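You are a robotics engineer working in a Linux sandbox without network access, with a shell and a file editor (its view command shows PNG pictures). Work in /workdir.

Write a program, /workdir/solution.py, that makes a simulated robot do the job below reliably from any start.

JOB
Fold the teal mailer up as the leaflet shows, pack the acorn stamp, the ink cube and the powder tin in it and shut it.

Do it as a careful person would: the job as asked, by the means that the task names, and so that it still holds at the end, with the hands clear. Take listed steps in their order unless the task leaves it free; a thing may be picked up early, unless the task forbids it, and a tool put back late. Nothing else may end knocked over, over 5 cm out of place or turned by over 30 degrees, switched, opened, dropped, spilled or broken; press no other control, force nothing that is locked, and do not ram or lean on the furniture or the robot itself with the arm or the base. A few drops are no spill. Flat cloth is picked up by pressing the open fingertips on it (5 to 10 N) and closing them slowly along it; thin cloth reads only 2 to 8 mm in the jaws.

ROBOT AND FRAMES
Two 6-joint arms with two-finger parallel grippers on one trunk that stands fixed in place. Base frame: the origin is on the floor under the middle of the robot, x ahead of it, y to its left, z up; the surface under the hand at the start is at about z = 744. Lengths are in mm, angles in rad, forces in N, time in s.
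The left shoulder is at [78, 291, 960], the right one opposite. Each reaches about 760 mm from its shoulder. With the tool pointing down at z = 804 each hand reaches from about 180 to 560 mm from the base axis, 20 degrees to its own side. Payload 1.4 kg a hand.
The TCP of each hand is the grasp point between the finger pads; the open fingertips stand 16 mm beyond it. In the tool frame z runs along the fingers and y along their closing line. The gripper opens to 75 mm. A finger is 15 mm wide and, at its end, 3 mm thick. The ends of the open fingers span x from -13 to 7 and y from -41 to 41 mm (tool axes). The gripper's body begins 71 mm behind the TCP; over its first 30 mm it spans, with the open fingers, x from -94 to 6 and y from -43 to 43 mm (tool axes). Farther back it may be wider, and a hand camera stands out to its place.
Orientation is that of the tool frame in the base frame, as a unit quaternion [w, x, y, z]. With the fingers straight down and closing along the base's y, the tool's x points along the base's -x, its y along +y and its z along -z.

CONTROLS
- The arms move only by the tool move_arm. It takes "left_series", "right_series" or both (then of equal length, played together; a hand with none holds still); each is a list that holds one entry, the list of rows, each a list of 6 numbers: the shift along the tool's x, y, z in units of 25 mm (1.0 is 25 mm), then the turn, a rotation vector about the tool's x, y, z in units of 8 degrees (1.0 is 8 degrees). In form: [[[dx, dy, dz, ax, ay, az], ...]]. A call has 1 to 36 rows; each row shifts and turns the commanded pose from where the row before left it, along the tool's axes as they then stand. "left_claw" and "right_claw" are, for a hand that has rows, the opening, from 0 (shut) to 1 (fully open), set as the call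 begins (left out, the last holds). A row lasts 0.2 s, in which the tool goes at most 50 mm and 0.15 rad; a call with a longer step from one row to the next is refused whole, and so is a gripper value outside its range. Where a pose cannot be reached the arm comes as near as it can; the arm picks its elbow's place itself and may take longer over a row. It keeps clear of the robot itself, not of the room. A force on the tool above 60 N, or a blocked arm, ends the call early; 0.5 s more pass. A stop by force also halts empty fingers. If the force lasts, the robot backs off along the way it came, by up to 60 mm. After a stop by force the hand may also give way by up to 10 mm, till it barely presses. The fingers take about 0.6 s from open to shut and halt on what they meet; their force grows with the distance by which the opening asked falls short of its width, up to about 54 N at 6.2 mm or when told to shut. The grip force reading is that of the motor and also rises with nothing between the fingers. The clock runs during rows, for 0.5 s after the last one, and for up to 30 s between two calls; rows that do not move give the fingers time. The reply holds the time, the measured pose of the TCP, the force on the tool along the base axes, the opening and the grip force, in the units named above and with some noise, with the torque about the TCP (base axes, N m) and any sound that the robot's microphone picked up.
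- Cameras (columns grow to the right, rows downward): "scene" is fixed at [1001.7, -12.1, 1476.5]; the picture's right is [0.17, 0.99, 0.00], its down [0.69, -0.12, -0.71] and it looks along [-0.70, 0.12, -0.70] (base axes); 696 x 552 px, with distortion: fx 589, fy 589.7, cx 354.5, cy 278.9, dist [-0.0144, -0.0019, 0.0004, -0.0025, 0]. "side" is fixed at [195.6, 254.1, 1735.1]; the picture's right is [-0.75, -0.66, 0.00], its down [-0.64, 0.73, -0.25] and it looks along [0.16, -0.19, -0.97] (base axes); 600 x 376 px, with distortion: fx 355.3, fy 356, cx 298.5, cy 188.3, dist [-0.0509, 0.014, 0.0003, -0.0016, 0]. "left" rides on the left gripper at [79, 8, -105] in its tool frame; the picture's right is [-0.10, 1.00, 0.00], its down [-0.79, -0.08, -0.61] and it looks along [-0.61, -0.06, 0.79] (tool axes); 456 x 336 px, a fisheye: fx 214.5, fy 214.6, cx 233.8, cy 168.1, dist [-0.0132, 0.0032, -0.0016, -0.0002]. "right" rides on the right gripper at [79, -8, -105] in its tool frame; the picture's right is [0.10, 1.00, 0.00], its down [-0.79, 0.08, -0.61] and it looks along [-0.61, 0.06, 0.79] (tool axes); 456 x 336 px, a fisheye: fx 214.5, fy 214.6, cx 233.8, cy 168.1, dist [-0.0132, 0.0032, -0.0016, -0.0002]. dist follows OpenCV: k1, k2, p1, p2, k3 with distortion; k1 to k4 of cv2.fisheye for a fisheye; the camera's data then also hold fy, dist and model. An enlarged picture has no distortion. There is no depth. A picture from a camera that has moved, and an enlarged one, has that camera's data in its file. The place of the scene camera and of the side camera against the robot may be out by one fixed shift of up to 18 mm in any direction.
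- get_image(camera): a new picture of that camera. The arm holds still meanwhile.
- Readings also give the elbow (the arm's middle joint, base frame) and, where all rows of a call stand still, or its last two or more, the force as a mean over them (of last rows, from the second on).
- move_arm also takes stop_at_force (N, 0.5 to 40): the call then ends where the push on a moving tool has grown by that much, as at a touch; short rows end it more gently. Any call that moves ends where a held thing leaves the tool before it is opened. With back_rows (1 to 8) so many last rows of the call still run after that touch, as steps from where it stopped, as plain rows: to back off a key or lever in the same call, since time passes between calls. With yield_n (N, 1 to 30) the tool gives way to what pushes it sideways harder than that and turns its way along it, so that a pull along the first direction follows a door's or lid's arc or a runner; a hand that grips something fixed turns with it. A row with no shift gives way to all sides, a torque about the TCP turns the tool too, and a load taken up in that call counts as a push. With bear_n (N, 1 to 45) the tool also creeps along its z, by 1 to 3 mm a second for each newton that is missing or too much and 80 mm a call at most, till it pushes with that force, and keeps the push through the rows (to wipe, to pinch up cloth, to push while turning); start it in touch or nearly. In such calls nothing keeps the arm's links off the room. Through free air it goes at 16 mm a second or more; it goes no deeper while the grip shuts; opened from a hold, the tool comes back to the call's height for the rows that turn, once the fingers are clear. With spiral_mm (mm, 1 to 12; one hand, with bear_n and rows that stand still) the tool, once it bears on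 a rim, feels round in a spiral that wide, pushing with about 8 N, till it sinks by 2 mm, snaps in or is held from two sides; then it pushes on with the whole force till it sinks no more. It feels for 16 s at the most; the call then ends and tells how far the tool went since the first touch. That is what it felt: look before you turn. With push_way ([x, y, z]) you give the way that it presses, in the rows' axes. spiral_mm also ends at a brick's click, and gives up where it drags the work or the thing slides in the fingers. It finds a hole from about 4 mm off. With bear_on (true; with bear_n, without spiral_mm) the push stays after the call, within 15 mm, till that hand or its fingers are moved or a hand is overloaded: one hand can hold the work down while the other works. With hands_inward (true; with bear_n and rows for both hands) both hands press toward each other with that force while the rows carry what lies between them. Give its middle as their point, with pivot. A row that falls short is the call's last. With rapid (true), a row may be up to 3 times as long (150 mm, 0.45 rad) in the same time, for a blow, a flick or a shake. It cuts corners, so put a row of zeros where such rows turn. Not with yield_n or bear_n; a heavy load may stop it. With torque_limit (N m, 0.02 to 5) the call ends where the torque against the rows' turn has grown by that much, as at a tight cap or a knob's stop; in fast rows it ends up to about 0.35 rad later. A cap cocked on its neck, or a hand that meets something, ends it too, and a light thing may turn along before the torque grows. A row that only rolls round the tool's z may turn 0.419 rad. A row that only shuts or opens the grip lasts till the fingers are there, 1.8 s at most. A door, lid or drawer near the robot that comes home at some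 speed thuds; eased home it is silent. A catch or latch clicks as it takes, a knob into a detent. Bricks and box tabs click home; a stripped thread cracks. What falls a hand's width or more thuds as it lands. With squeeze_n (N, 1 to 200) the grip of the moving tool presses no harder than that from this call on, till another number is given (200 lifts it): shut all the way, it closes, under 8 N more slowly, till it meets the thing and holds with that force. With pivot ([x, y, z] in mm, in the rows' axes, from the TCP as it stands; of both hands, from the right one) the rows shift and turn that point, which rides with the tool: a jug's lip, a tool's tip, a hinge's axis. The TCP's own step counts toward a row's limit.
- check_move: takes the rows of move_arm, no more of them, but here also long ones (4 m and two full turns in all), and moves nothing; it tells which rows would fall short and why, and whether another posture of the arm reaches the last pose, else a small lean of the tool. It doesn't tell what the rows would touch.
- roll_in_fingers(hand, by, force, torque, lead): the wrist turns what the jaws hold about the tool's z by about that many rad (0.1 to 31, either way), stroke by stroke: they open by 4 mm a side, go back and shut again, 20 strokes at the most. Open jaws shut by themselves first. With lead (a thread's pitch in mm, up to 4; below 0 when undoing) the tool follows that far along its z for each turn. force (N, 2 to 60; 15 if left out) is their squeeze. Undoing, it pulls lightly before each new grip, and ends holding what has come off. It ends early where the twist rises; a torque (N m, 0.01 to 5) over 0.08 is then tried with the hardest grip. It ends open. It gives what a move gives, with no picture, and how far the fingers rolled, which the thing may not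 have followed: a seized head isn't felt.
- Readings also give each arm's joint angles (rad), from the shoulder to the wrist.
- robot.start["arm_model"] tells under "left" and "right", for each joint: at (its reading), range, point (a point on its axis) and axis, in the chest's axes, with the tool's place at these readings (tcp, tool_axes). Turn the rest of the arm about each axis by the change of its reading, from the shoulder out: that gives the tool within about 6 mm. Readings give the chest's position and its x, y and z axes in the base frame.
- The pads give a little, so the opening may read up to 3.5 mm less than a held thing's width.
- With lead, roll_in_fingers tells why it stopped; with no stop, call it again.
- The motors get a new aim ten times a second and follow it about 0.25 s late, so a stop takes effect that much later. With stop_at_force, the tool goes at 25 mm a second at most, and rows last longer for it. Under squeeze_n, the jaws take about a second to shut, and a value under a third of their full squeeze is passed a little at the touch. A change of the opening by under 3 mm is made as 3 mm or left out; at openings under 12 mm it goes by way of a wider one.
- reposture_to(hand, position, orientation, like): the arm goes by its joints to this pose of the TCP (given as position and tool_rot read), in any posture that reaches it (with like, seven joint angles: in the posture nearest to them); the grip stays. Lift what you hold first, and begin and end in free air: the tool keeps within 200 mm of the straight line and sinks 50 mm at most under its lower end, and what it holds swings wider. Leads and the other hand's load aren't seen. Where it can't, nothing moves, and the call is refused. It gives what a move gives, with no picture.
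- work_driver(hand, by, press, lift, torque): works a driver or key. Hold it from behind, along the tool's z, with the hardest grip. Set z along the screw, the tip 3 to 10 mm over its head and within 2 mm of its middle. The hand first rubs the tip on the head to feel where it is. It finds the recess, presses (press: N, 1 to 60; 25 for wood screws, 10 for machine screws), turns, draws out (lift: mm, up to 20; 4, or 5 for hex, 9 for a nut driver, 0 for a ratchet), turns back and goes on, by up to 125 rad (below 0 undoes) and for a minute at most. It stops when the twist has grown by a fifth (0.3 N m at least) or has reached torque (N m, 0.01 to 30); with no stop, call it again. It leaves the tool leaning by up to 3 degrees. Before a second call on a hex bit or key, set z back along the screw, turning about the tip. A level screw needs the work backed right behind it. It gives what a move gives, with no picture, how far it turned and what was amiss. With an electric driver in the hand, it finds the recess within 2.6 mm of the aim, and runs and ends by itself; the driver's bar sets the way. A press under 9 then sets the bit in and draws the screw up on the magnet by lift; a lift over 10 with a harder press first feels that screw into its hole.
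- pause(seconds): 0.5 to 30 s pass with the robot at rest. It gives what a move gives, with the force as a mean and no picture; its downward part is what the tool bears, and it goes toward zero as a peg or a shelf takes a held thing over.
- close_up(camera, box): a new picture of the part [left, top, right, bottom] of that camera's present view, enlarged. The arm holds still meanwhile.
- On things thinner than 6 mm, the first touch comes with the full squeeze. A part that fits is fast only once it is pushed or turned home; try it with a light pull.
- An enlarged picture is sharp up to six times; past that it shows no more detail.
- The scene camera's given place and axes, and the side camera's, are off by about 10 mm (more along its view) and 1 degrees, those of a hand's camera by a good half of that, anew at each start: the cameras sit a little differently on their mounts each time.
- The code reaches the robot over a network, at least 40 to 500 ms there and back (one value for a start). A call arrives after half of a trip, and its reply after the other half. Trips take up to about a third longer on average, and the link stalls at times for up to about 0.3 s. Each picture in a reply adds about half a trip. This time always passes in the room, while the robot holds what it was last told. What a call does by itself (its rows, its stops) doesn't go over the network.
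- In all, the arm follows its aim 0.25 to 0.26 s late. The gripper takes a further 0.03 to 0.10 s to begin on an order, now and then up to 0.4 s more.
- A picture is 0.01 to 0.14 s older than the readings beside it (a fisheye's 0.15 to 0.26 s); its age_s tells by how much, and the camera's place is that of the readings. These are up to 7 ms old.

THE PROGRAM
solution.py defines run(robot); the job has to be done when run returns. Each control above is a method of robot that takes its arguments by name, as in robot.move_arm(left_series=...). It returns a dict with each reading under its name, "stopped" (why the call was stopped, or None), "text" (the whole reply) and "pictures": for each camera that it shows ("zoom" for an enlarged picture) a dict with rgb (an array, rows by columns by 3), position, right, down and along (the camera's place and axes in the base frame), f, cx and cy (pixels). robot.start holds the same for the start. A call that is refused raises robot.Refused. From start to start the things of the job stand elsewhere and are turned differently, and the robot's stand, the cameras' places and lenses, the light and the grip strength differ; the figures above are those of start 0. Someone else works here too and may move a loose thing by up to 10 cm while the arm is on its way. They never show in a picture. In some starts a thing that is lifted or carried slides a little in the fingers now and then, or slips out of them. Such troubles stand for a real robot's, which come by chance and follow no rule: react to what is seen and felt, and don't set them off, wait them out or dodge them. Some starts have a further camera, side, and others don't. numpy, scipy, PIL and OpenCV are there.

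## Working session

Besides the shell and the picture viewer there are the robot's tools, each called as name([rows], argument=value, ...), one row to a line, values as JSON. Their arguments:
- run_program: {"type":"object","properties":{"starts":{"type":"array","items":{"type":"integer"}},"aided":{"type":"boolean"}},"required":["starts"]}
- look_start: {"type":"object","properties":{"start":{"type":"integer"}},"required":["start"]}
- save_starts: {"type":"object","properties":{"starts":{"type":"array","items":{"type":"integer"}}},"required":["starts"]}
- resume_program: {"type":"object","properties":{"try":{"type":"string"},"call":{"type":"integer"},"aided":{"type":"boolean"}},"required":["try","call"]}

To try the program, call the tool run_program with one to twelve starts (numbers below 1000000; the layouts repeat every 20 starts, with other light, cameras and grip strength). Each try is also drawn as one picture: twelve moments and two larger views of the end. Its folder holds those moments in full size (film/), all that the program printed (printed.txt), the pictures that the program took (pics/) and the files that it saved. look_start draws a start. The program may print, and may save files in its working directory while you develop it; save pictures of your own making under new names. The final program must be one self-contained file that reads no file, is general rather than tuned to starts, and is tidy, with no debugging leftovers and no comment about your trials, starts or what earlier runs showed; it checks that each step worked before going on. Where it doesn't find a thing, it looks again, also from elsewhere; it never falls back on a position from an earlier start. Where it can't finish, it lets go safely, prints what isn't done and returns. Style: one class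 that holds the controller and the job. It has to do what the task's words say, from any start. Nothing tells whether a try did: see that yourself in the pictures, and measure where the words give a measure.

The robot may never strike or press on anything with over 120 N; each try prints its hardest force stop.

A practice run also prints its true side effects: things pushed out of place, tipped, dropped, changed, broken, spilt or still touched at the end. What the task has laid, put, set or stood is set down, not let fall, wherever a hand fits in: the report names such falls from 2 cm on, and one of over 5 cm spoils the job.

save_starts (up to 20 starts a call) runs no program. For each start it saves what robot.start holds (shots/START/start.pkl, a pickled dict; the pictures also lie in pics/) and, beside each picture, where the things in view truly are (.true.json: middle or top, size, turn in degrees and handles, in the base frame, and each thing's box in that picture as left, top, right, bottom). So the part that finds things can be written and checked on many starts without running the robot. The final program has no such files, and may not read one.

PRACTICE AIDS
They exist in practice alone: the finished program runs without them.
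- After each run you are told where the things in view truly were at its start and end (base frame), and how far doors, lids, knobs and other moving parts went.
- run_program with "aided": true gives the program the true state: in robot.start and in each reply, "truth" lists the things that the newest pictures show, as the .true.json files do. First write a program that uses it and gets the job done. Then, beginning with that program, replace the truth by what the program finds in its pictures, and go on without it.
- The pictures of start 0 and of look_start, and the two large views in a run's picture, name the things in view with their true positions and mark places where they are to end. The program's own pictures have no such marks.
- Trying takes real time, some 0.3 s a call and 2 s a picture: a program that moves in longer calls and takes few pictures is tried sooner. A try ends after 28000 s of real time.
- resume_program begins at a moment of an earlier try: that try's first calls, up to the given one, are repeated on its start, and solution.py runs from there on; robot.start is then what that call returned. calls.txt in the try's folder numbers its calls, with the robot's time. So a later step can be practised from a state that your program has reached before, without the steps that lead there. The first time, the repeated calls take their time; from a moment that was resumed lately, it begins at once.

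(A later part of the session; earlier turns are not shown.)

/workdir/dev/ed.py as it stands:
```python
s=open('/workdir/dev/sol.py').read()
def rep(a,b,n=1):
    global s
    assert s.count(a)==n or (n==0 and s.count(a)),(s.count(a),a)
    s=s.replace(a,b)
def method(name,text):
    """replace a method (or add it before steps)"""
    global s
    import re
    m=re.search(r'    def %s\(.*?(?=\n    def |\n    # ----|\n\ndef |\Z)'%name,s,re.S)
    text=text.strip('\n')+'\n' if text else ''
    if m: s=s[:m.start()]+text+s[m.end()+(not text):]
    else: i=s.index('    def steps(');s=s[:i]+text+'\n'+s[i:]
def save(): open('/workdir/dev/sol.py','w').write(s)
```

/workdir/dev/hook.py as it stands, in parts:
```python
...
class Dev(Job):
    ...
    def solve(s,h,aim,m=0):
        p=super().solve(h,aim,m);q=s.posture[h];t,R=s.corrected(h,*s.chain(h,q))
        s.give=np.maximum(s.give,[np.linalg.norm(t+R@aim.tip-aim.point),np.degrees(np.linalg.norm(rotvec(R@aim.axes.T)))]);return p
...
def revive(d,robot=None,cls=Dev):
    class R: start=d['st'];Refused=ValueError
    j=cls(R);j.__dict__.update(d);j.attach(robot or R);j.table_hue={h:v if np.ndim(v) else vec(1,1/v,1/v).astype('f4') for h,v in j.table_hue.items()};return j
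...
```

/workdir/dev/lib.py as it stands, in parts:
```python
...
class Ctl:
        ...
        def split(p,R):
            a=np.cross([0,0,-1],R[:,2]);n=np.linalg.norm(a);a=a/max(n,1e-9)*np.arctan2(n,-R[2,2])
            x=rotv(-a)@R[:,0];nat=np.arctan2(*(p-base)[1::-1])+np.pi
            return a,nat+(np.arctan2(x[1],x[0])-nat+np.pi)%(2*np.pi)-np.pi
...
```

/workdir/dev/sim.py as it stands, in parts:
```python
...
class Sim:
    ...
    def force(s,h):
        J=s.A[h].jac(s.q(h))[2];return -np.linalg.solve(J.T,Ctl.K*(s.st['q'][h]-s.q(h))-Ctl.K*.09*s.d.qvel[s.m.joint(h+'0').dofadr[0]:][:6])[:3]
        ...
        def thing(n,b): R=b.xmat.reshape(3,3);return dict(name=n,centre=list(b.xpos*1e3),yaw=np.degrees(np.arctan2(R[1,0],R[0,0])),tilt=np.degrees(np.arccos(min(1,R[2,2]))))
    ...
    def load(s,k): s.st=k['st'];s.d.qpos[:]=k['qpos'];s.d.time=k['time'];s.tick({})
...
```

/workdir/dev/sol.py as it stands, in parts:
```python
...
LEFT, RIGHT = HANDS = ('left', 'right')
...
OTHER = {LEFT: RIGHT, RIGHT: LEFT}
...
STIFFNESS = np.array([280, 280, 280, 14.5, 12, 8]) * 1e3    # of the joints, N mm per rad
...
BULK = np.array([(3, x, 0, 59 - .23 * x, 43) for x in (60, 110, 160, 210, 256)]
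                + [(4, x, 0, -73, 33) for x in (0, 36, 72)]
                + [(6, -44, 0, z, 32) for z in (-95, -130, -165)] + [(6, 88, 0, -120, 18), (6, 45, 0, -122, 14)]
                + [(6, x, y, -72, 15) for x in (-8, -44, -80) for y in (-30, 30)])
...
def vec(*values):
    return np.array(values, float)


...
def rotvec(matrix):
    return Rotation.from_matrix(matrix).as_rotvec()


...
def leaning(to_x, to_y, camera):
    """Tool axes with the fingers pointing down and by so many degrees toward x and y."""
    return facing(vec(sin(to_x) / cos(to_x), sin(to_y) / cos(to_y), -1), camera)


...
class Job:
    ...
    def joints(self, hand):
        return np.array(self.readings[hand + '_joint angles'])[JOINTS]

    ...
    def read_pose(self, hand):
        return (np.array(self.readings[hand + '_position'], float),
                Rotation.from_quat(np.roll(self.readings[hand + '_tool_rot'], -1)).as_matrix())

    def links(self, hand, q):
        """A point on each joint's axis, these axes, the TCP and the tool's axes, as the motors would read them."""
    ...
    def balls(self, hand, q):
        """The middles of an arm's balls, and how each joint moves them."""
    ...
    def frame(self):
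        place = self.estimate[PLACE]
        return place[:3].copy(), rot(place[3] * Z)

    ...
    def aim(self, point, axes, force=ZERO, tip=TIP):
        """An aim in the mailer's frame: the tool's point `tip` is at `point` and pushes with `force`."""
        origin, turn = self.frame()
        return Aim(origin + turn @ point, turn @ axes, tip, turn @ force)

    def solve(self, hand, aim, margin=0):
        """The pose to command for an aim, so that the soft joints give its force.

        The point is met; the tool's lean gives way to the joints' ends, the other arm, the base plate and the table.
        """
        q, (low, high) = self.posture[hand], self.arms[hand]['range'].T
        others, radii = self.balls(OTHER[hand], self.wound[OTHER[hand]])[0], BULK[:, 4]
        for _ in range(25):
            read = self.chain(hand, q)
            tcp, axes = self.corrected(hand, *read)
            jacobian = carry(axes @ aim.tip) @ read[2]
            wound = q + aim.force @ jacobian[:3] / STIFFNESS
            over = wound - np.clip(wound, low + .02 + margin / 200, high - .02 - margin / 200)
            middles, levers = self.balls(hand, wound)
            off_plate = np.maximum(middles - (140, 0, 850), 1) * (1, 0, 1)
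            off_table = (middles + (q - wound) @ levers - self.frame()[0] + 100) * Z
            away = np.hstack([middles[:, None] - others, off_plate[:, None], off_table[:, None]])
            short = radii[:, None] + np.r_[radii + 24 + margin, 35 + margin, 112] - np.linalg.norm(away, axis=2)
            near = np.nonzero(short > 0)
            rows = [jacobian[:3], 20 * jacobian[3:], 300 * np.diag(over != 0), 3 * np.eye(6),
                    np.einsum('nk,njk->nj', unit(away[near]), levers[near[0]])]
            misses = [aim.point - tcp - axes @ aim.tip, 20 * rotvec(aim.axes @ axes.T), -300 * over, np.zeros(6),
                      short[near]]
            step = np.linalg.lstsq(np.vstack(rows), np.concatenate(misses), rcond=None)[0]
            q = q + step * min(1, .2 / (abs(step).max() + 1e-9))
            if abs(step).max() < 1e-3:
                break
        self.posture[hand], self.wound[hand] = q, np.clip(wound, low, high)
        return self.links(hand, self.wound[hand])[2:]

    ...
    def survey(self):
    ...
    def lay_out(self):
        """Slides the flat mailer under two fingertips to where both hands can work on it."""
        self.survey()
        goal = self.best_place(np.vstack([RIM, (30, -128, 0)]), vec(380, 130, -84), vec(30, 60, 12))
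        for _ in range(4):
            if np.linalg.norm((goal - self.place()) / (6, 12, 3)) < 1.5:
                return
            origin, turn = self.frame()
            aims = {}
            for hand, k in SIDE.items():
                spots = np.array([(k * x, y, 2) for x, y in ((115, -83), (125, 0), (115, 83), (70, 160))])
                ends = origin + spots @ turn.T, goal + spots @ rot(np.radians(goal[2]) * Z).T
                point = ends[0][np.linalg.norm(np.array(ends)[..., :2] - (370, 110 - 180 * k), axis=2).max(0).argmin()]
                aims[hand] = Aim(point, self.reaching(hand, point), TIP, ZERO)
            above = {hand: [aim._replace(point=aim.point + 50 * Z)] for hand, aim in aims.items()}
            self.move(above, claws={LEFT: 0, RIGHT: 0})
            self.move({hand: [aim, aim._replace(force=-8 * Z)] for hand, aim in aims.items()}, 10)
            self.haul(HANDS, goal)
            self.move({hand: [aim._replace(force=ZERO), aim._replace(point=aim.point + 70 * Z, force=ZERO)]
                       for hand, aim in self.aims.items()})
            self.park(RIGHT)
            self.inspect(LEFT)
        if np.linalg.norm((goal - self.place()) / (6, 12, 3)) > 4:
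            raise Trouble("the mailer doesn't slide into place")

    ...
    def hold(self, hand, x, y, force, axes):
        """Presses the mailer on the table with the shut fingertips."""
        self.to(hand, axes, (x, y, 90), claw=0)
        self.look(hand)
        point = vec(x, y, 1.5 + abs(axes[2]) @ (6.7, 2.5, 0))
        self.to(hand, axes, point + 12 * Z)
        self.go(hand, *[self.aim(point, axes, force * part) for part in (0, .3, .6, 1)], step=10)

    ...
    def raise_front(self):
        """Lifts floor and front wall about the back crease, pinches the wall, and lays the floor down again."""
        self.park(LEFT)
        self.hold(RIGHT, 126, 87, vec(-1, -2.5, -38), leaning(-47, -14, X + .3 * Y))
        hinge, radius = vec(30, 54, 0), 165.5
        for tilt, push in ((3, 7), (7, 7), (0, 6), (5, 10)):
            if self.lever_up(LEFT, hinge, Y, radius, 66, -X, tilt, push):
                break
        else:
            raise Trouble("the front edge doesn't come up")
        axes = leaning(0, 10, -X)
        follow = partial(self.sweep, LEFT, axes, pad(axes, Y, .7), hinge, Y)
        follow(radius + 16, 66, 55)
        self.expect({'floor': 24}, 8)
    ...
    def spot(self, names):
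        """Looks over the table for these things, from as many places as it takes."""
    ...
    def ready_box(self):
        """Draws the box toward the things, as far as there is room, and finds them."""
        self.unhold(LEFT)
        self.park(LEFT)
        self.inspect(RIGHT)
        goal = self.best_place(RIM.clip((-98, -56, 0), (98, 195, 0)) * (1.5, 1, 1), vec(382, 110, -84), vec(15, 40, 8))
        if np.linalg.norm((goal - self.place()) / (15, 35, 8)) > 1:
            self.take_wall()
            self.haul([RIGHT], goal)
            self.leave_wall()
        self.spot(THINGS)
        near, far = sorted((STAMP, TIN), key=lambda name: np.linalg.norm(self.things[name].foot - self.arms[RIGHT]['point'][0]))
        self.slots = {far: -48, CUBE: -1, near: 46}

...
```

```bash
cd /workdir && sed -n '/def hold(self/,/def sweep/p;/def raise_front/,/def fold_ears/p' dev/sol_65.py; grep -n "crease_front\|raise_back" dev/sol_65.py
```

```text
    def hold(self, hand, x, y, force, axes):
        """Presses the mailer on the table with the shut fingertips."""
        self.to(hand, axes, (x, y, 90), claw=0)
        self.look(hand)
        point = vec(x, y, 1.5 + abs(axes[2]) @ (6.7, 2.5, 0))
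        self.to(hand, axes, point + 12 * Z)
        self.go(hand, *[self.aim(point, axes, -force * part * Z) for part in (0, .3, .6, 1)], step=10)

    def hold_floor(self, hand):
        k = SIDE[hand]
        if not self.aims[hand].force.any():
            self.hold(hand, 25 * k, 0, 33, leaning(-35 * k, 8, k * X))

    def unhold(self, hand, height=85):
        self.shift(hand, ZERO, step=12)
        self.shift(hand, height * Z)

    def lever_up(self, hand, hinge, way, radius, angle, camera, tilt=8, push=8, lift=2, press=4):
        """Sets a fingertip against the cut edge of a flat panel and swings the panel up by that edge."""
        axes = leaning(*tilt * way[:2], camera)
        at = partial(self.aim, axes=axes, tip=pad(axes, way, .7))
        edge = hinge - radius * way - Z
        self.go(hand, at(edge - 11 * way + 45 * Z), claw=.7)
        self.look(hand)
        self.go(hand, at(edge - 11 * way + 8 * Z))
        self.go(hand, at(edge - 11 * way), at(edge - 9 * way, force=-press * Z),
                at(edge, force=7 * way - press * Z), at(edge, force=push * way - 2 * Z), step=5)
        arc = [at(hinge - Z - radius * inward, force=push * inward + lift * onward)
               for inward, onward in (swung(way, t) for t in np.arange(2, angle + 1, 2))]
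        for part in filter(None, (arc[:8], arc[8:])):
            self.go(hand, *part, step=8)
            reached = self.tip(hand) - hinge
            if np.linalg.norm(reached) < radius - 8:
                break
        self.go(hand, at(hinge + unit(reached) * (radius + 12)), step=15)
        return np.linalg.norm(reached) > radius - 8

    def sweep(self, hand, axes, tip, hinge, way, radius, start, end, deep=0, push=0, **options):
    def raise_front(self):
        """Lifts floor and front wall about the back crease, pinches the wall, and lays the floor down again."""
        self.park(LEFT)
        self.hold(RIGHT, 35, 100, 30, leaning(-45, -8, X + .6 * Y))
        hinge, radius = vec(-30, 54, 0), 165.5
        for tilt, push in ((3, 7), (7, 7), (0, 6), (5, 10)):
            if self.lever_up(LEFT, hinge, Y, radius, 66, -X, tilt, push):
                break
        else:
            raise Trouble("the front edge doesn't come up")
        axes = leaning(0, 10, -X)
        follow = partial(self.sweep, LEFT, axes, pad(axes, Y, .7), hinge, Y)
        follow(radius + 16, 66, 55)
        self.expect({'floor': 34}, 10)
        self.expect({'front': 0}, 4)
        self.look(LEFT)
        follow(radius + 20, 55, self.fold('floor') - 10)
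        follow(radius, self.fold('floor'), 70, 24, 2)

        def wall(floor, slope):
            point = hinge - 108 * swung(Y, floor)[0] - 31 * swung(Y, slope)[0]
            return self.aim(point, leaning(0, 90 - slope, -X))

        self.go(LEFT, *[wall(68, 76)] * 4, claw=0)
        if not 1 < self.gap(LEFT) < 5:
            raise Trouble("the front wall isn't between the fingers")
        self.go(LEFT, *[wall(floor, 84) for floor in (60, 50, 38)], step=15)
        self.unhold(RIGHT, 30)
        self.shift(RIGHT, vec(170, -50, 100))
        self.go(LEFT, *[wall(floor, 88) for floor in (28, 18, 9, 0)],
                *[wall(0, slope) for slope in (100, 110, 120, 105, 90)], step=15)
        self.haul([LEFT], self.best_place(RIM.clip((-230, -56, 0), (230, 195, 0)), vec(378, 130, -84), vec(15, 50, 8)))
        self.expect({'floor': 0}, 0)
        self.expect({'front': 90, 'back': 34, 'lid': 0})
        self.inspect(RIGHT)
        self.hold(RIGHT, 135, 0, 40, leaning(-36, 8, -Y))
        self.go(LEFT, wall(0, 78), wall(0, 65), step=15)
        self.grip(LEFT, .5)
        self.expect({'front': 60})
        self.shift(LEFT, vec(0, -22, 48))

    def crease_front(self):
        """Bends the front wall flat onto the floor, so that it springs back to upright."""
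        axes, hinge = leaning(22, 10, -X), vec(-25, -54, 0)
        tip = pad(axes, Y, .5)

        def over(angle, force=0):
            push = 4 * sin(angle) * Y - force * Z if force else ZERO
            return self.aim(hinge + 3 * Z - 51 * swung(Y, angle)[0], axes, push, tip)

        self.to(LEFT, axes, (-25, -105, 75), tip=tip, claw=.5)
        self.look(LEFT)
        self.to(LEFT, axes, (-25, -105, 25), tip=tip)
        self.sweep(LEFT, axes, tip, hinge, Y, 57.5, 50, 115, 13, 4)
        self.go(LEFT, over(122, 2), over(134, 4), step=6)
        self.bear_down(LEFT, [over(angle, force) for angle, force in np.linspace((140, 10), (168, 36), 9)])
        self.go(LEFT, over(140), over(110), over(80), step=12)
        self.to(LEFT, axes, (-25, -70, 100), tip=tip)
        self.expect({'front': 91, 'left front ear': -31, 'right front ear': -31})

    def raise_back(self):
        """Takes the lid by its wing and cranks the back wall over, with the lid kept upright."""
        axes, hinge = leaning(15, 0, X), vec(-100, 54, 0)
        tip = pad(axes, -Y, .8)
        self.to(LEFT, leaning(15, 10, -Y), (-110, 0, 160))
        self.look(LEFT)
        start = self.fold('back') - 3
        behind = hinge - 151 * swung(-Y, start)[0] + vec(-7, 22, -18)
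        self.to(LEFT, axes, (-107, 110, behind[2] + 65), behind + 60 * Z, behind, tip=tip, claw=.8)
        self.sweep(LEFT, axes, tip, hinge, -Y, 151, start, 80, 20, 2)

        def crank(wall, lid, press=0, push=0):
            inward, onward = swung(-Y, wall)
            return self.aim(hinge - 58 * inward - 25 * swung(-Y, lid)[0], leaning(15, lid - 90, X),
                            push * onward - press * Z, TIP + 43 * vec(-sin(15), 0, cos(15)))

        self.go(LEFT, *[crank(83, 83, 0, 4)] * 4, claw=0)
        if not 1 < self.gap(LEFT) < 5:
            raise Trouble("the lid's wing isn't between the fingers")
        self.go(LEFT, crank(100, 98, 0, 4), crank(115, 110, 0, 5), crank(130, 115, 0, 7), step=8)
        self.bear_down(LEFT, [crank(*values, 9) for values in np.linspace((140, 111, 2), (167, 90, 24), 8)])
        self.go(LEFT, crank(150, 90, 0, 6), crank(130, 85, 0, 4), crank(110, 80, 0, 2), crank(100, 78), step=8)
        self.grip(LEFT, .6)
        self.shift(LEFT, vec(-70, 0, 30), vec(-100, -50, 30))
        self.expect({'back': 88, 'lid': -30, 'left back ear': -31, 'right back ear': -31})
        self.unhold(RIGHT)

    def fold_ears(self, hand):
861:    def crease_front(self):
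880:    def raise_back(self):
1309:        yield 'crease the front wall', self.crease_front
1310:        yield 'raise the back wall', self.raise_back
```

View /workdir/runs/067_start42/film.png

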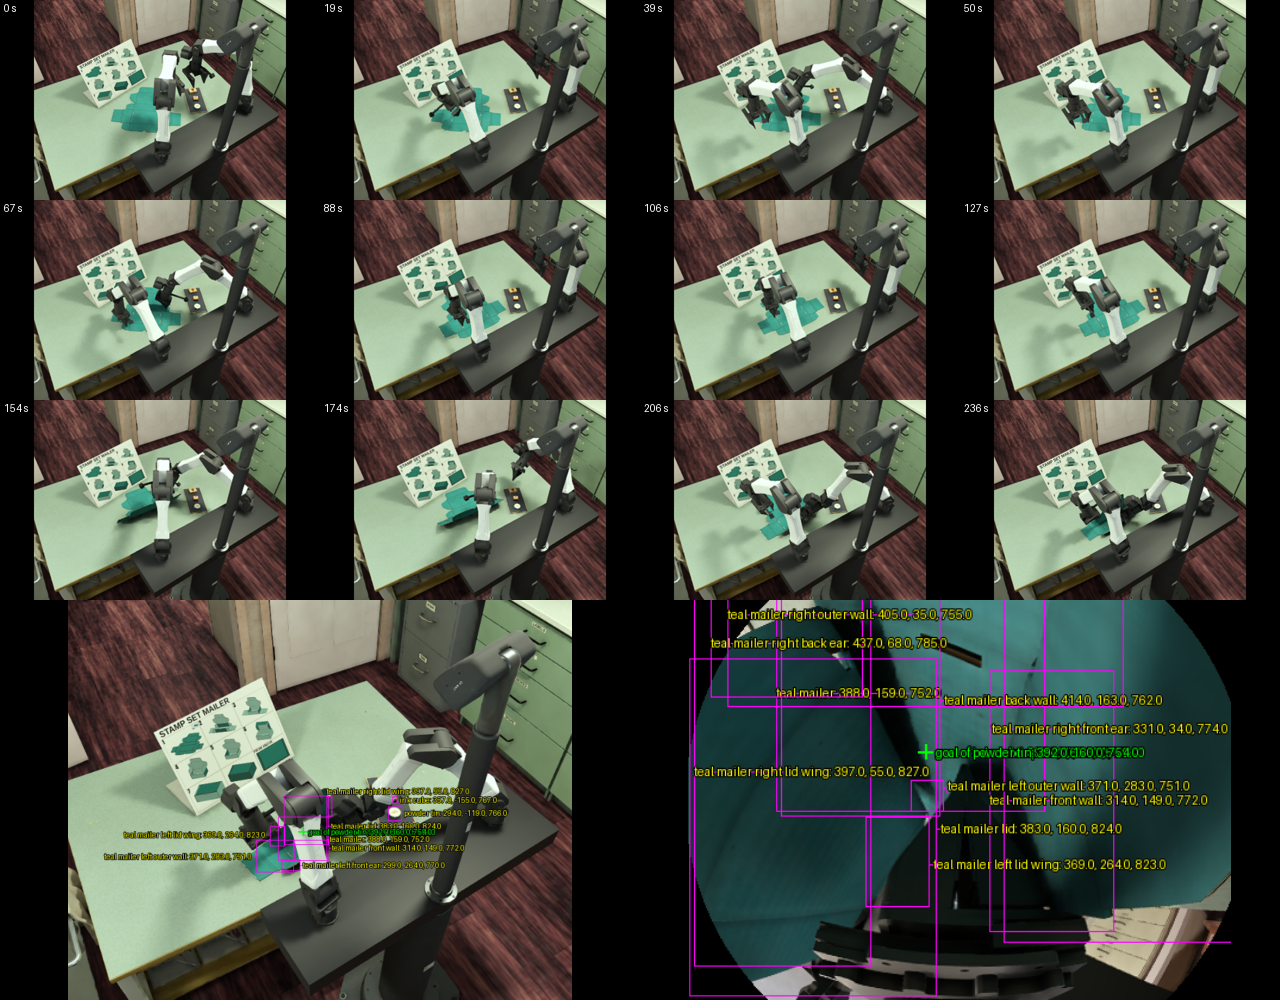

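```bash
cd /workdir && grep -E "^ (839|901)#" runs/067_start4[26]/out.txt | cut -c1-140; grep -E " F [-0-9]+ [-0-9]+ (2[5-9]|3[0-9]|4[0-9]) g0" runs/062_start42/out.txt runs/062_start46/out.txt| cut -c1-140; sed -n '125,129p' runs/067_start42/calls.txt | cut -c1-400; ls runs/067_start42/film; W=140 dev/o 062_start46 2 | head -60
```

```text
runs/067_start42/out.txt: 839#78 R 128 87 91 e 2 0 1 F 2 -5 0 g0 | 
runs/067_start42/out.txt: 839#80 R 126 86 19 e 0 -1 1 F 2 -3 1 g0 | 
runs/067_start42/out.txt: 839#81 R 134 71 -10 e 8 -16 -17 F 0 -1 33 g0 | 
runs/067_start42/out.txt: 901#112 R 25 -31 91 e 0 -2 1 F -2 2 0 g0 | 
runs/067_start42/out.txt: 901#114 R 25 -29 21 e 0 0 3 F 0 0 2 g0 | 
runs/067_start42/out.txt: 901#115 R 38 -40 -14 e 13 -11 -20 F -3 -1 36 g0 | fw=50
runs/067_start46/out.txt: 839#56 R 126 87 89 e 0 0 -1 F 2 -8 0 g0 | 
runs/067_start46/out.txt: 839#58 R 126 88 18 e 0 1 -1 F 0 -5 1 g0 | 
runs/067_start46/out.txt: 839#59 R 141 45 -10 e 15 -42 -17 F -1 6 39 g0 | 
runs/062_start42/out.txt: 823#62 R 45 93 -13 e 10 -7 -20 F -2 2 28 g0 | 
runs/062_start42/out.txt: 855#86 R 144 -7 -14 e 9 -7 -17 F -2 3 38 g0 | rwt=2
runs/062_start42/out.txt: 914#134 L -34 -13 -5 e -9 -13 -11 F 3 1 25 g0 | 
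runs/062_start42/out.txt: 914#161 R 36 -10 -12 e 11 -10 -18 F -1 2 32 g0 | 
runs/062_start42/out.txt: 965#236 L -33 -11 -5 e -8 -11 -10 F 2 1 27 g0 | 
runs/062_start46/out.txt: 823#55 R 43 88 -13 e 8 -12 -19 F -4 3 28 g0 | 
runs/062_start46/out.txt: 855#79 R 143 -11 -12 e 8 -11 -15 F -5 3 37 g0 | 
125 231.4 s move_arm
126 232.6 s move_arm
127 233.9 s move_arm
128 235.4 s move_arm
129 235.6 s close_up
00_0s.png
01_19s.png
02_39s.png
03_50s.png
04_67s.png
05_88s.png
06_106s.png
07_127s.png
08_154s.png
09_174s.png
10_206s.png
11_236s.png
== 2 raise the front wall, from call 50
 823 look13 R 0.95  d 1 -1 0 0 tip -2 -3 0
 785 look14 L 0.91  d -4 3 1 0 tip 4 5 0
 787#59 L -30 -106 0 F 2 -4 0 g53 | X=389 yaw=-84
 792#60 L -30 -98 46 F 0 -4 -1 g53 | fw=5 bw=14 X=391 Z=759 tilt=14
 792#61 L -26 -5 149 F -2 -5 2 g53 | bw=63 X=419 Y=136 Z=794 tilt=64
 796#62 L -26 -12 165 F 1 1 -2 g53 | fw=1 bw=22 X=393 Y=133 Z=766 tilt=22
 835 look15 L 0.97  d 6 -3 1 -2 tip -2 -6 1
 836#65 L -30 -129 39 F 2 3 -1 g53 | bw=18 Z=763 tilt=19
 837#66 L -29 -2 134 F -1 -5 1 g53 | fw=3 bw=67 X=422 Y=137 Z=795 tilt=67
 843#67 L -29 3 131 F 0 0 3 g3 | fw=11
 846#68 L -29 -35 100 F 0 0 4 g3 | fw=45 bw=38 X=401 Y=134 Z=779 tilt=38
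 847#70 R 31 101 34 F 3 -8 1 g0 | X=403
 849#72 L -30 -55 34 F 3 2 5 g3 | fw=90 bw=14 X=389 Z=745 tilt=0
   place 387 125 -85 -> 380 130 -84 room [57.6]
 725#73 L -32 -58 34 F 1 2 5 g3 | fw=88 Y=137
 854 look16 R 0.95  d 5 3 0 0 tip 2 -4 0 l=-5(0)
 855 look17 R 0.92  d 0 -1 0 0 tip -2 0 0
 856#80 L -30 -66 31 F 1 -4 14 g3 | fw=64
 857#81 L -31 -66 29 F -1 -2 0 g37 | fw=57
   fw=57 bw=14 X=390 Y=136 Z=745 yaw=-83
== 3 crease the front wall, from call 83
 871 look18 L 0.97  d 1 1 0 0 tip 0 -2 0 l=-3(0)
 873#87 L -23 -35 42 F -1 -6 0 g38 | fw=95 X=403 yaw=-88
 874#88 L -24 -20 40 F -1 -4 3 g38 | fw=104 X=410 yaw=-91
 812#89 L -24 -15 35 F 0 -2 7 g37 | fw=115
 812#91 L -27 -18 26 F 1 -2 7 g38 | fw=117
 812#93 L -35 -30 14 F 0 -4 1 g38 | fw=87 Y=134
 812#95 L -43 -33 3 F 0 -2 2 g38 | fw=84
 812#96 L -44 -34 1 F 0 -2 9 g38 | fw=82
 876#98 L -25 -64 53 F 1 3 0 g37 | fw=67 X=414
   fw=67 bw=14 X=413 Y=134 Z=745 yaw=-92
== 4 raise the back wall, from call 100
 885 look19 L 0.25 BAD d 0 0 0 0 tip 0 0 0 f=91(67) l=-3(0) lfe=-31(0) rfe=-31(-1)
 888#103 L -107 224 14 F 0 -1 1 g60 | l=-2
 889#104 L -102 74 125 F 0 3 0 g60 | X=409 Y=132
FAILED 4 raise the back wall the lid's wing isn't between the fingers
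```

```bash
cd /workdir && ls runs/067_start46 | tr '\n' ' '; ls runs/067_start46/film; cat dev/mont.py; grep -n "" runs/067_start46/out.txt | sed -n '/== 2/,+12p' | cut -c1-150
```

```text
c018.png calls.txt ck_28_49.5.pkl ck_54_98.9.pkl film film.png look001.pkl look002.pkl look003.pkl look004.pkl look005.pkl look006.pkl look007.pkl look008.pkl look009.pkl look010.pkl look011.pkl look012.pkl look013.pkl look014.pkl look015.pkl look016.pkl look017.pkl out.txt pics printed.txt s001_662.png s002_654.png s003_654.png s004_654.png s005_654.png s006_654.png s007_654.png s008_654.png s009_654.png s010_654.png s011_654.png s012_771.png s013_839.png s014_801.png s015_801.png s016_801.png s017_801.png solution.py 00_0s.png
01_11s.png
02_24s.png
03_40s.png
04_55s.png
05_68s.png
06_86s.png
07_97s.png
08_115s.png
09_131s.png
10_146s.png
11_157s.png
import sys,glob,cv2,numpy as np,os
# usage: mont.py [run|-] [pattern] [cols] [width] [gamma]
a=sys.argv[1:]+[None]*5
run=sorted(glob.glob('/workdir/runs/*'),key=lambda x:int(os.path.basename(x).split('_')[0]))[-1] if a[0] in(None,'-') else glob.glob(f'/workdir/runs/{a[0]}_*')[0]
fs=sorted(f for p in (a[1] or 's*').split(',') for f in glob.glob(f'{run}/{p}.png'));cols=int(a[2] or 3);W=int(a[3] or 520);g=float(a[4] or .75)
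ims=[]
for f in fs:
    im=cv2.imread(f);k=min(W/im.shape[1],W*.78/im.shape[0]);im=cv2.resize(im,None,fx=k,fy=k,interpolation=cv2.INTER_AREA if k<1 else cv2.INTER_CUBIC)
    im=(255*(im/255)**g).astype('u1');o=np.zeros((int(W*.78)+1,W+1,3),'u1');o[:im.shape[0],:im.shape[1]]=im
    cv2.putText(o,os.path.basename(f)[:-4],(3,14),0,.5,(0,0,255),2);ims.append(o)
cols=min(cols,len(ims))
while len(ims)%cols: ims.append(0*ims[0])
cv2.imwrite('/workdir/v/a.png',np.vstack([np.hstack(ims[i:i+cols]) for i in range(0,len(ims),cols)]));print(run,len(fs))
49:== 2 raise the front wall, from call 54
50: 838#55 L -282 -58 193 e 0 0 0 F 1 -2 -1 g0 | 
51: 839#56 R 126 87 89 e 0 0 -1 F 2 -8 0 g0 | 
52: 839 look13 R 0.97  d 1 -2 0 0 tip -4 -2 1
53: 839#58 R 126 88 18 e 0 1 -1 F 0 -5 1 g0 | 
54: 839#59 R 141 45 -10 e 15 -42 -17 F -1 6 39 g0 | 
55: 800#60 L 31 -113 45 e 1 -2 1 F -2 -2 1 g53 | 
56: 801 look14 L 0.95  d -3 3 0 0 tip 3 4 0
57: 802#62 L 31 -123 9 e 1 0 2 F 1 1 0 g53 | 
58: 803#63 L 26 -105 0 e -4 7 1 F -1 -4 0 g53 | X=393 Y=134 yaw=-86
59: 808#64 L 25 -96 45 e -5 9 0 F 0 -4 -2 g53 | fw=5 bw=14 X=397 Z=759 tilt=14
60: 812#65 L 24 -114 51 e -1 1 -1 F 0 1 0 g53 | fw=0 bw=0 X=395 Z=745 tilt=0
61: 800#66 L 30 -111 44 e 0 0 0 F 3 1 -1 g53 | 
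```

```bash
cd /workdir && python dev/mont.py 067_start46/.. 2>/dev/null; python - <<'E'
import cv2,numpy as np
r='/workdir/runs/067_start46/'
a=[cv2.resize(cv2.imread(r+f),(640,480)) for f in('s014_801.png','c018.png')]
cv2.imwrite('/workdir/v/a.png',(255*(np.hstack(a)/255)**.7).astype('u1'))
E
```

```text
(no output)
```

View /workdir/v/a.png

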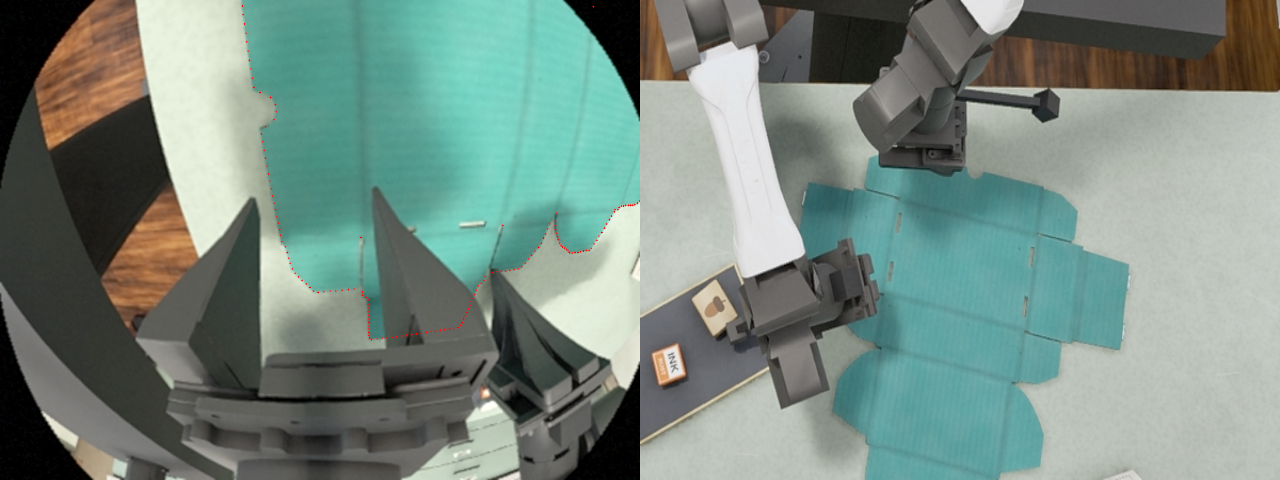

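```bash
cd /workdir; grep -h -i "blocked" runs/*/out.txt runs/*/printed.txt | cut -c1-200 | sort | uniq -c | head; grep -l -i blocked runs/*/*.txt; sed -n '/== 3/,$p' runs/067_start42/out.txt | tail -9 | cut -c1-150; python - <<'E'
import cv2,numpy as np
r='/workdir/runs/067_start42/'
import glob
a=[cv2.resize(cv2.imread(f),(640,480)) for f in glob.glob(r+'c0*.png')]
b=cv2.imread(r+'film/11_236s.png');print(b.shape);h,w=b.shape[:2]
a.append(cv2.resize(b[int(h*.3):int(h*.75),int(w*.25):int(w*.75)],(640,480),interpolation=cv2.INTER_CUBIC))
cv2.imwrite('/workdir/v/a.png',(255*(np.hstack(a)/255)**.6).astype('u1'))
E
```

```text
      1     if 'out of reach' in l: print('!!',s.n,l[:10],l[55:230]);raise Blocked()
      1   STOP 128 stopped in row 3 (right hand): the arm was blocked; the commanded pose is now the measured one
      2 FAILED 3 raise the back wall stopped in row 3 (right hand): the arm was blocked; the commanded pose is now the measured one
      1 lib.Blocked
runs/029_start14/printed.txt
runs/067_start42/out.txt
runs/067_start42/printed.txt
 828#122 L -104 -1 57 e -4 -1 -3 F 0 2 9 g2 | rbe=-4 bw=137 l=-23 lbe=-4
 828#123 L -104 -5 53 e -4 -4 -5 F 1 2 13 g2 | rbe=-13 bw=142 l=-31 lbe=-13
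 828#124 L -105 -7 49 e -5 -6 -6 F 2 2 16 g2 | rbe=-23 bw=145 l=-38 lbe=-23
 828#125 L -105 -9 45 e -5 -7 -7 F 3 2 18 g2 | rbe=-38 bw=150 l=-45 lbe=-38
 828#126 L -106 -9 39 e -6 -7 -10 F 3 3 13 g2 | rbe=-74 bw=160 l=-59 lbe=-74
 828#127 L -106 -10 36 e -6 -7 -9 F 0 1 19 g2 | rbe=-78 l=-63 lbe=-78
  STOP 128 stopped in row 3 (right hand): the arm was blocked; the commanded pose is now the measured one
 828#128 L -100 1 43 e 0 4 1 F 0 -1 15 g2 | rbe=-76 fw=44 l=-65 lbe=-76 llw=-4 X=388 Y=159 yaw=-82
FAILED 3 raise the back wall stopped in row 3 (right hand): the arm was blocked; the commanded pose is now the measured one
(400, 640, 3)
```

View /workdir/v/a.png

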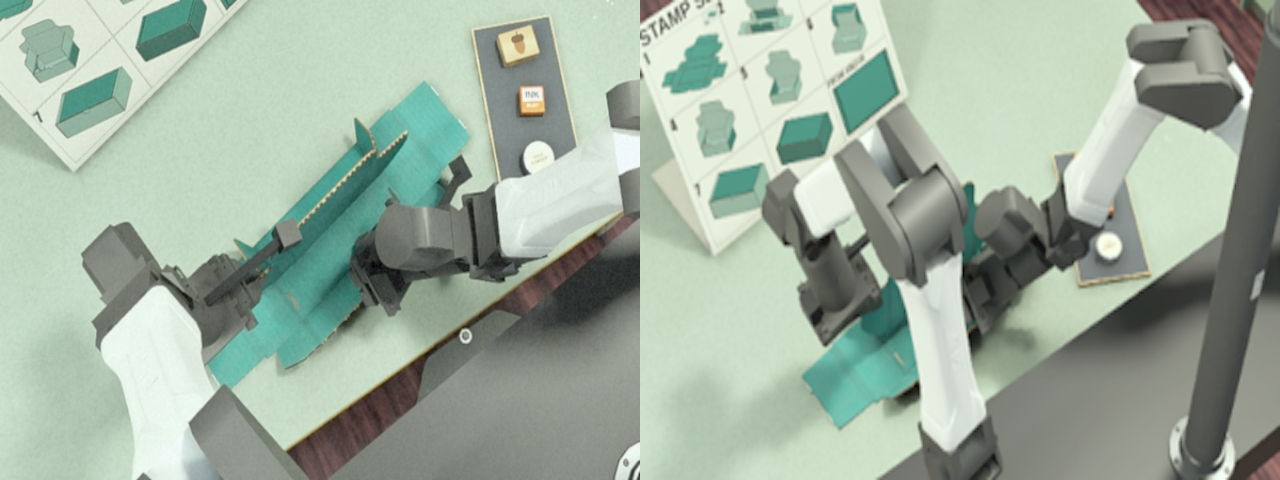

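```bash
cd /workdir/dev && cat > t_w.py <<'E'
from hook import *
np.set_printoptions(precision=2)
for f in sorted(glob.glob('/workdir/runs/062_start42/ck_*'),key=lambda f:int(f.split('_')[-2])):
    j=revive(pickle.load(open(f,'rb')))
    for h in HANDS:
        if j.aims[h].force.any():
            p,R=j.read_pose(h);c,C=j.command[h]
            print(f[-18:],h,j.aims[h].force,'plan',j.wound[h]-j.posture[h],'real',j.wound[h]-j.joints(h),round(np.linalg.norm(c-p)),np.linalg.norm(rotvec(C@R.T)).round(2))
j=revive(pickle.load(open(glob.glob('/workdir/runs/067_start42/ck_110*')[0],'rb')))
for x,y,F,ax in ((25,-29,vec(0,2,-38),leaning(-38,32,X)),(126,87,vec(-1,-2.5,-38),leaning(-47,-14,X+.3*Y)),(42,28,vec(0,-2,-38),leaning(-45,10,X)),(135,0,vec(0,0,-40),leaning(-36,8,-Y)),(25,0,vec(-2,0,-36),leaning(-35,8,X)),(35,100,vec(0,0,-30),leaning(-45,-8,X+.6*Y))):
    h=RIGHT;j.posture[h]=j.arms[h]['at'];c,C=j.solve(h,j.aim((x,y,5),ax,F));p,R=j.links(h,j.posture[h])[2:]
    print(x,y,j.posture[h],j.wound[h]-j.posture[h],round(np.linalg.norm(c-p)),np.linalg.norm(rotvec(C@R.T)).round(2))
E
python t_w.py
```

```text
42/ck_90_162.0.pkl right [  0.   0. -40.] plan [-0.    0.06  0.04  0.16  0.32 -0.13] real [-0.    0.04  0.02  0.15  0.29 -0.12] 82 0.36
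2/ck_107_184.8.pkl right [  0.   0. -40.] plan [-0.    0.06  0.04  0.16  0.32 -0.13] real [-0.    0.04  0.02  0.15  0.29 -0.12] 83 0.36
2/ck_152_276.4.pkl left [  0.   0. -33.] plan [-0.    0.04  0.03  0.14  0.15  0.02] real [0.   0.02 0.01 0.12 0.12 0.02] 46 0.2
2/ck_179_328.9.pkl right [  0.   0. -33.] plan [-0.    0.06  0.04  0.24  0.07  0.03] real [-0.    0.04  0.03  0.22  0.06  0.02] 82 0.3
2/ck_188_345.6.pkl right [  0.   0. -33.] plan [-0.    0.06  0.04  0.24  0.07  0.03] real [-0.    0.04  0.03  0.22  0.05  0.02] 82 0.3
2/ck_205_378.9.pkl right [  0.   0. -33.] plan [-0.    0.06  0.04  0.24  0.07  0.03] real [-0.    0.04  0.03  0.22  0.06  0.02] 82 0.3
2/ck_213_398.1.pkl right [  0.   0. -33.] plan [-0.    0.06  0.04  0.24  0.07  0.03] real [-0.    0.04  0.03  0.22  0.06  0.02] 82 0.3
2/ck_229_422.8.pkl right [  0.   0. -33.] plan [-0.    0.06  0.04  0.24  0.07  0.03] real [-0.    0.04  0.03  0.22  0.06  0.02] 82 0.3
2/ck_252_468.5.pkl left [  0.   0. -33.] plan [-0.    0.04  0.03  0.15  0.14  0.02] real [0.   0.02 0.01 0.13 0.12 0.02] 48 0.21
2/ck_260_487.6.pkl left [  0.   0. -33.] plan [-0.    0.04  0.03  0.15  0.14  0.02] real [0.   0.02 0.01 0.13 0.12 0.02] 48 0.21
2/ck_281_519.0.pkl left [  0.   0. -33.] plan [-0.    0.04  0.03  0.15  0.14  0.02] real [0.   0.02 0.01 0.13 0.12 0.02] 48 0.21
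25 -29 [ 1.07  0.76  1.91 -0.33  1.64 -0.79] [-0.    0.07  0.04  0.4  -0.07  0.1 ] 149 0.53
126 87 [ 0.53  1.11  1.04  0.77  0.84 -1.36] [0.   0.07 0.04 0.14 0.25 0.03] 94 0.36
42 28 [ 0.81  0.89  1.51  0.14  1.17 -0.79] [0.   0.07 0.05 0.33 0.09 0.05] 132 0.48
135 0 [0.56 0.8  1.74 0.18 1.1  0.61] [-0.    0.06  0.04  0.17  0.32 -0.13] 101 0.41
25 0 [ 0.89  0.89  1.48  0.22  1.26 -0.72] [0.   0.07 0.04 0.24 0.05 0.03] 105 0.36
35 100 [ 0.67  1.2   0.91  0.6   0.88 -1.51] [-0.    0.06  0.04  0.2   0.19  0.06] 103 0.39
```

```bash
cd /workdir/dev && python - <<'E'
from ed import *
rep("""            wound = q + aim.force @ jacobian[:3] / STIFFNESS
""","""            twist = aim.force @ jacobian[:3] / STIFFNESS
            wound = q + twist / max(1, abs(twist).max() / .31)
""")
rep("""        others, radii = self.balls(OTHER[hand], self.wound[OTHER[hand]])[0], BULK[:, 4]
""","""        things = [thing.foot for thing in self.things.values()]
        others = np.vstack([self.balls(OTHER[hand], self.wound[OTHER[hand]])[0], *things])
        berths = np.r_[BULK[:, 4] + 24 + margin, [42] * len(things), 35 + margin, 112]
""")
rep("""            short = radii[:, None] + np.r_[radii + 24 + margin, 35 + margin, 112] - np.linalg.norm(away, axis=2)
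""","""            short = BULK[:, 4:] + berths - np.linalg.norm(away, axis=2)
""")
rep("""            off_table = (middles + (q - wound) @ levers - self.frame()[0] + 100) * Z
            away = np.hstack([middles[:, None] - others, off_plate[:, None], off_table[:, None]])
""","""            unwound = (middles + (q - wound) @ levers)[:, None]
            away = np.hstack([middles[:, None] - others, unwound - things, off_plate[:, None],
                              (unwound - self.frame()[0] + 100) * Z])
""")
rep("""        things = [thing.foot for thing in self.things.values()]
        others = np.vstack([self.balls(OTHER[hand], self.wound[OTHER[hand]])[0], *things])
""","""        things = np.reshape([thing.foot for thing in self.things.values()], (-1, 3))
        others = self.balls(OTHER[hand], self.wound[OTHER[hand]])[0]
""")
rep("""        self.hold(RIGHT, 126, 87, vec(-1, -2.5, -38), leaning(-47, -14, X + .3 * Y))
        hinge, radius = vec(30, 54, 0), 165.5
""","""        x = next((x for x in (-25, 22) if self.aim((x, -111, 0), np.eye(3)).point[0] > 232), 30)
        hinge, radius = vec(x, 54, 0), 165.5
        self.hold(RIGHT, x + 52, 100, vec(0, -2, -36), leaning(-45, -8, X + .6 * Y))
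""")
rep("""        self.survey()
        goal""","""        self.spot(THINGS)
        self.survey()
        goal""")
save()
E
for p in 380,130,-84 290,200,-60 325,130,-76 450,170,-88; do echo "--- $p"; STAY=1 MU=.25 ./s -p $p -t 2 | grep -E "GIVE|\{|FAIL|STOP|OK|Err|tilt=6" | cut -c1-150; done
```

```text
--- 380,130,-84
 846 R 29 99 5 e 2 -1 -1 F 1 0 36 g2 |  {Rpad-/bw:31 Rpad+/bw:5}
 808 L -24 -111 -1 e 1 0 0 F 0 -8 2 g53 |  {Lpad+/fw:4 Lpad-/table:4 Lpad-/fw:3}
 813 L -26 -12 151 e -1 1 0 F -1 -7 5 g53 | bw=64 X=412 Y=135 Z=786 tilt=65
 860 L -22 1 132 e 3 1 1 F 0 -5 1 g53 | fw=3 bw=68 X=415 Y=135 Z=788 tilt=69 {Lpad-/fw:3}
 866 L -24 6 130 e 1 -1 0 F 0 -1 -1 g5 | fw=9 X=413 tilt=67 {Lpad-/fw:31 Lpad+/fw:30 Lfin+/fw:11 Lfin-/fw:10}
 875 L -25 -68 28 e 0 1 0 F 1 1 1 g3 | fw=61 X=381 {Lfin+/fw:15 Lfin-/fw:13}
OK to 2 call 30 clock 61.8
--- 290,200,-60
 846 GIVE 0 6 | 
 846 GIVE 0 5 | 
 846 R 83 98 5 e 1 -2 -1 F 0 9 35 g2 GIVE 2 4 |  {Rpad-/bw:40 Rpad+/bw:5}
 805 L 29 -111 45 e -1 1 1 F -3 1 1 g52 GIVE 1 7 |  {!ARM4-2}
 807 L 30 -118 7 e 0 0 0 F -3 1 1 g52 |  {!PLATE}
 808 L 28 -111 -1 e -2 1 0 F 1 -5 1 g53 |  {Lpad+/fw:7 Lpad-/fw:6 !PLATE}
 813 L 22 -102 45 e -8 3 0 F 2 -8 -1 g53 GIVE 1 7 | fw=4 bw=14 X=293 Y=206 Z=751 yaw=-62 tilt=15 {!ARM4-2}
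 813 L 26 -12 150 e -4 2 0 F -2 -6 5 g53 GIVE 1 7 | bw=63 X=318 Y=220 Z=786 tilt=64 {!ARM4-2}
 858 L 29 -104 84 e -1 0 0 F 2 2 0 g52 |  {!ARM4-2}
 859 L 29 -109 46 e -1 0 1 F 0 2 2 g52 |  {!ARM4-2}
 860 L 32 -1 131 e 2 -1 0 F -1 -6 0 g53 GIVE 1 8 | fw=6 bw=66 X=321 Y=222 Z=787 tilt=67 {Lpad-/fw:3 Rbody/row:1 !ARM4-2}
 866 L 33 4 129 e 3 -2 -1 F 1 -2 0 g4 | fw=10 X=318 Y=220 {Lpad-/fw:43 Lpad+/fw:56 Rbody/rfe:0 Lfin+/fw:11 Lfin-/fw:9}
 870 R 82 100 7 e 0 0 0 F 0 -7 1 g0 GIVE 0 7 | X=305 Y=214
 870 GIVE 0 8 | 
 871 R 270 51 136 e -2 1 0 F 0 4 0 g0 GIVE 0 18 | yaw=-60
 878 GIVE 0 13 | 
OK to 2 call 30 clock 65.2
--- 325,130,-76
 846 R 84 99 5 e 2 -1 -1 F 0 1 36 g2 |  {Rpad-/bw:31 Rpad+/bw:5}
 808 L 31 -111 -1 e 1 1 0 F 0 -8 1 g53 |  {Lpad+/fw:5 Lpad-/table:5 Lpad-/fw:4}
 813 L 29 -6 149 e -1 7 -1 F -2 -5 2 g53 | bw=66 X=360 Y=141 Z=787 tilt=67 {!ARM4-2}
 860 L 33 1 132 e 3 1 1 F -1 -5 1 g53 | fw=3 bw=68 X=361 Y=143 Z=788 tilt=69 {Lpad-/fw:3 !ARM4-2}
 866 L 34 6 130 e 4 0 0 F 1 -1 0 g4 | fw=9 X=358 Y=140 {Lpad-/fw:33 Lpad+/fw:32 Lfin+/fw:11 Lfin-/fw:13}
 869 L 36 -33 99 e 6 1 2 F -1 -1 3 g4 | fw=45 bw=38 rbe=2 X=337 Y=134 Z=772 yaw=-76 tilt=39 {!ARM4-2}
 870 R 83 100 8 e 1 0 1 F 0 -2 1 g0 | fw=43 X=341 Y=137 {!ARM4-2}
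 870 GIVE 1 6 | 
 871 R 270 51 137 e -2 1 0 F -1 3 0 g0 GIVE 0 14 |  {Lfin+/fw:14}
 878 GIVE 0 9 | 
OK to 2 call 30 clock 62.6
--- 450,170,-88
 846 GIVE 0 10 | 
 846 GIVE 0 9 | 
 846 R 28 98 5 e 1 -2 -1 F -2 6 32 g2 GIVE 4 9 |  {Rpad-/bw:43 Rpad+/bw:5}
 808 L -23 -111 -1 e 2 0 0 F 1 -8 2 g53 |  {Lpad+/fw:2 Lpad-/table:4 Lpad-/fw:3}
 813 L -19 4 147 e 6 17 -3 F -1 -5 -1 g52 | fw=0 {Rbody/fw:2 Rbody/floor:1}
 807 L -24 -122 8 e 1 0 1 F 1 -1 3 g52 | bw=6 X=452 Z=743 tilt=6 {Lpad+/fw:1}
 808 L -24 -113 -1 e 1 -1 0 F 0 -9 2 g53 | bw=2 Z=739 yaw=-90 tilt=2 {Lpad-/table:4 Lpad-/fw:3}
 813 L -24 -11 144 e 1 2 -7 F -1 -7 -5 g53 | fw=17 bw=60 l=2 X=481 Z=785 tilt=61 {Rbody/floor:5 Rbody/fw:1}
 860 L -22 -7 128 e 3 -7 -3 F 1 -7 -3 g53 | fw=19 bw=60 X=481 Z=786 tilt=61 {Lpad-/fw:4 Rbody/floor:5 Rbody/fw:1}
 866 L -22 -5 125 e 3 -11 -5 F 0 -4 -4 g3 |  {Lpad-/fw:40 Lpad+/fw:46 Lfin+/fw:4 Lfin-/fw:17}
 869 L -24 -32 99 e 1 2 2 F 0 -1 2 g3 | fw=45 bw=38 X=467 Z=772 tilt=39 {Lfin+/fw:13}
 870 R 27 96 7 e 0 -1 0 F 3 -6 1 g0 GIVE 0 9 | fw=43 X=472 Y=176
 870 GIVE 0 9 | 
 871 GIVE 0 6 | 
 875 L -24 -67 28 e 1 2 1 F 1 1 0 g3 | fw=60 X=381 {Lfin+/fw:15}
OK to 2 call 36 clock 78.8
```

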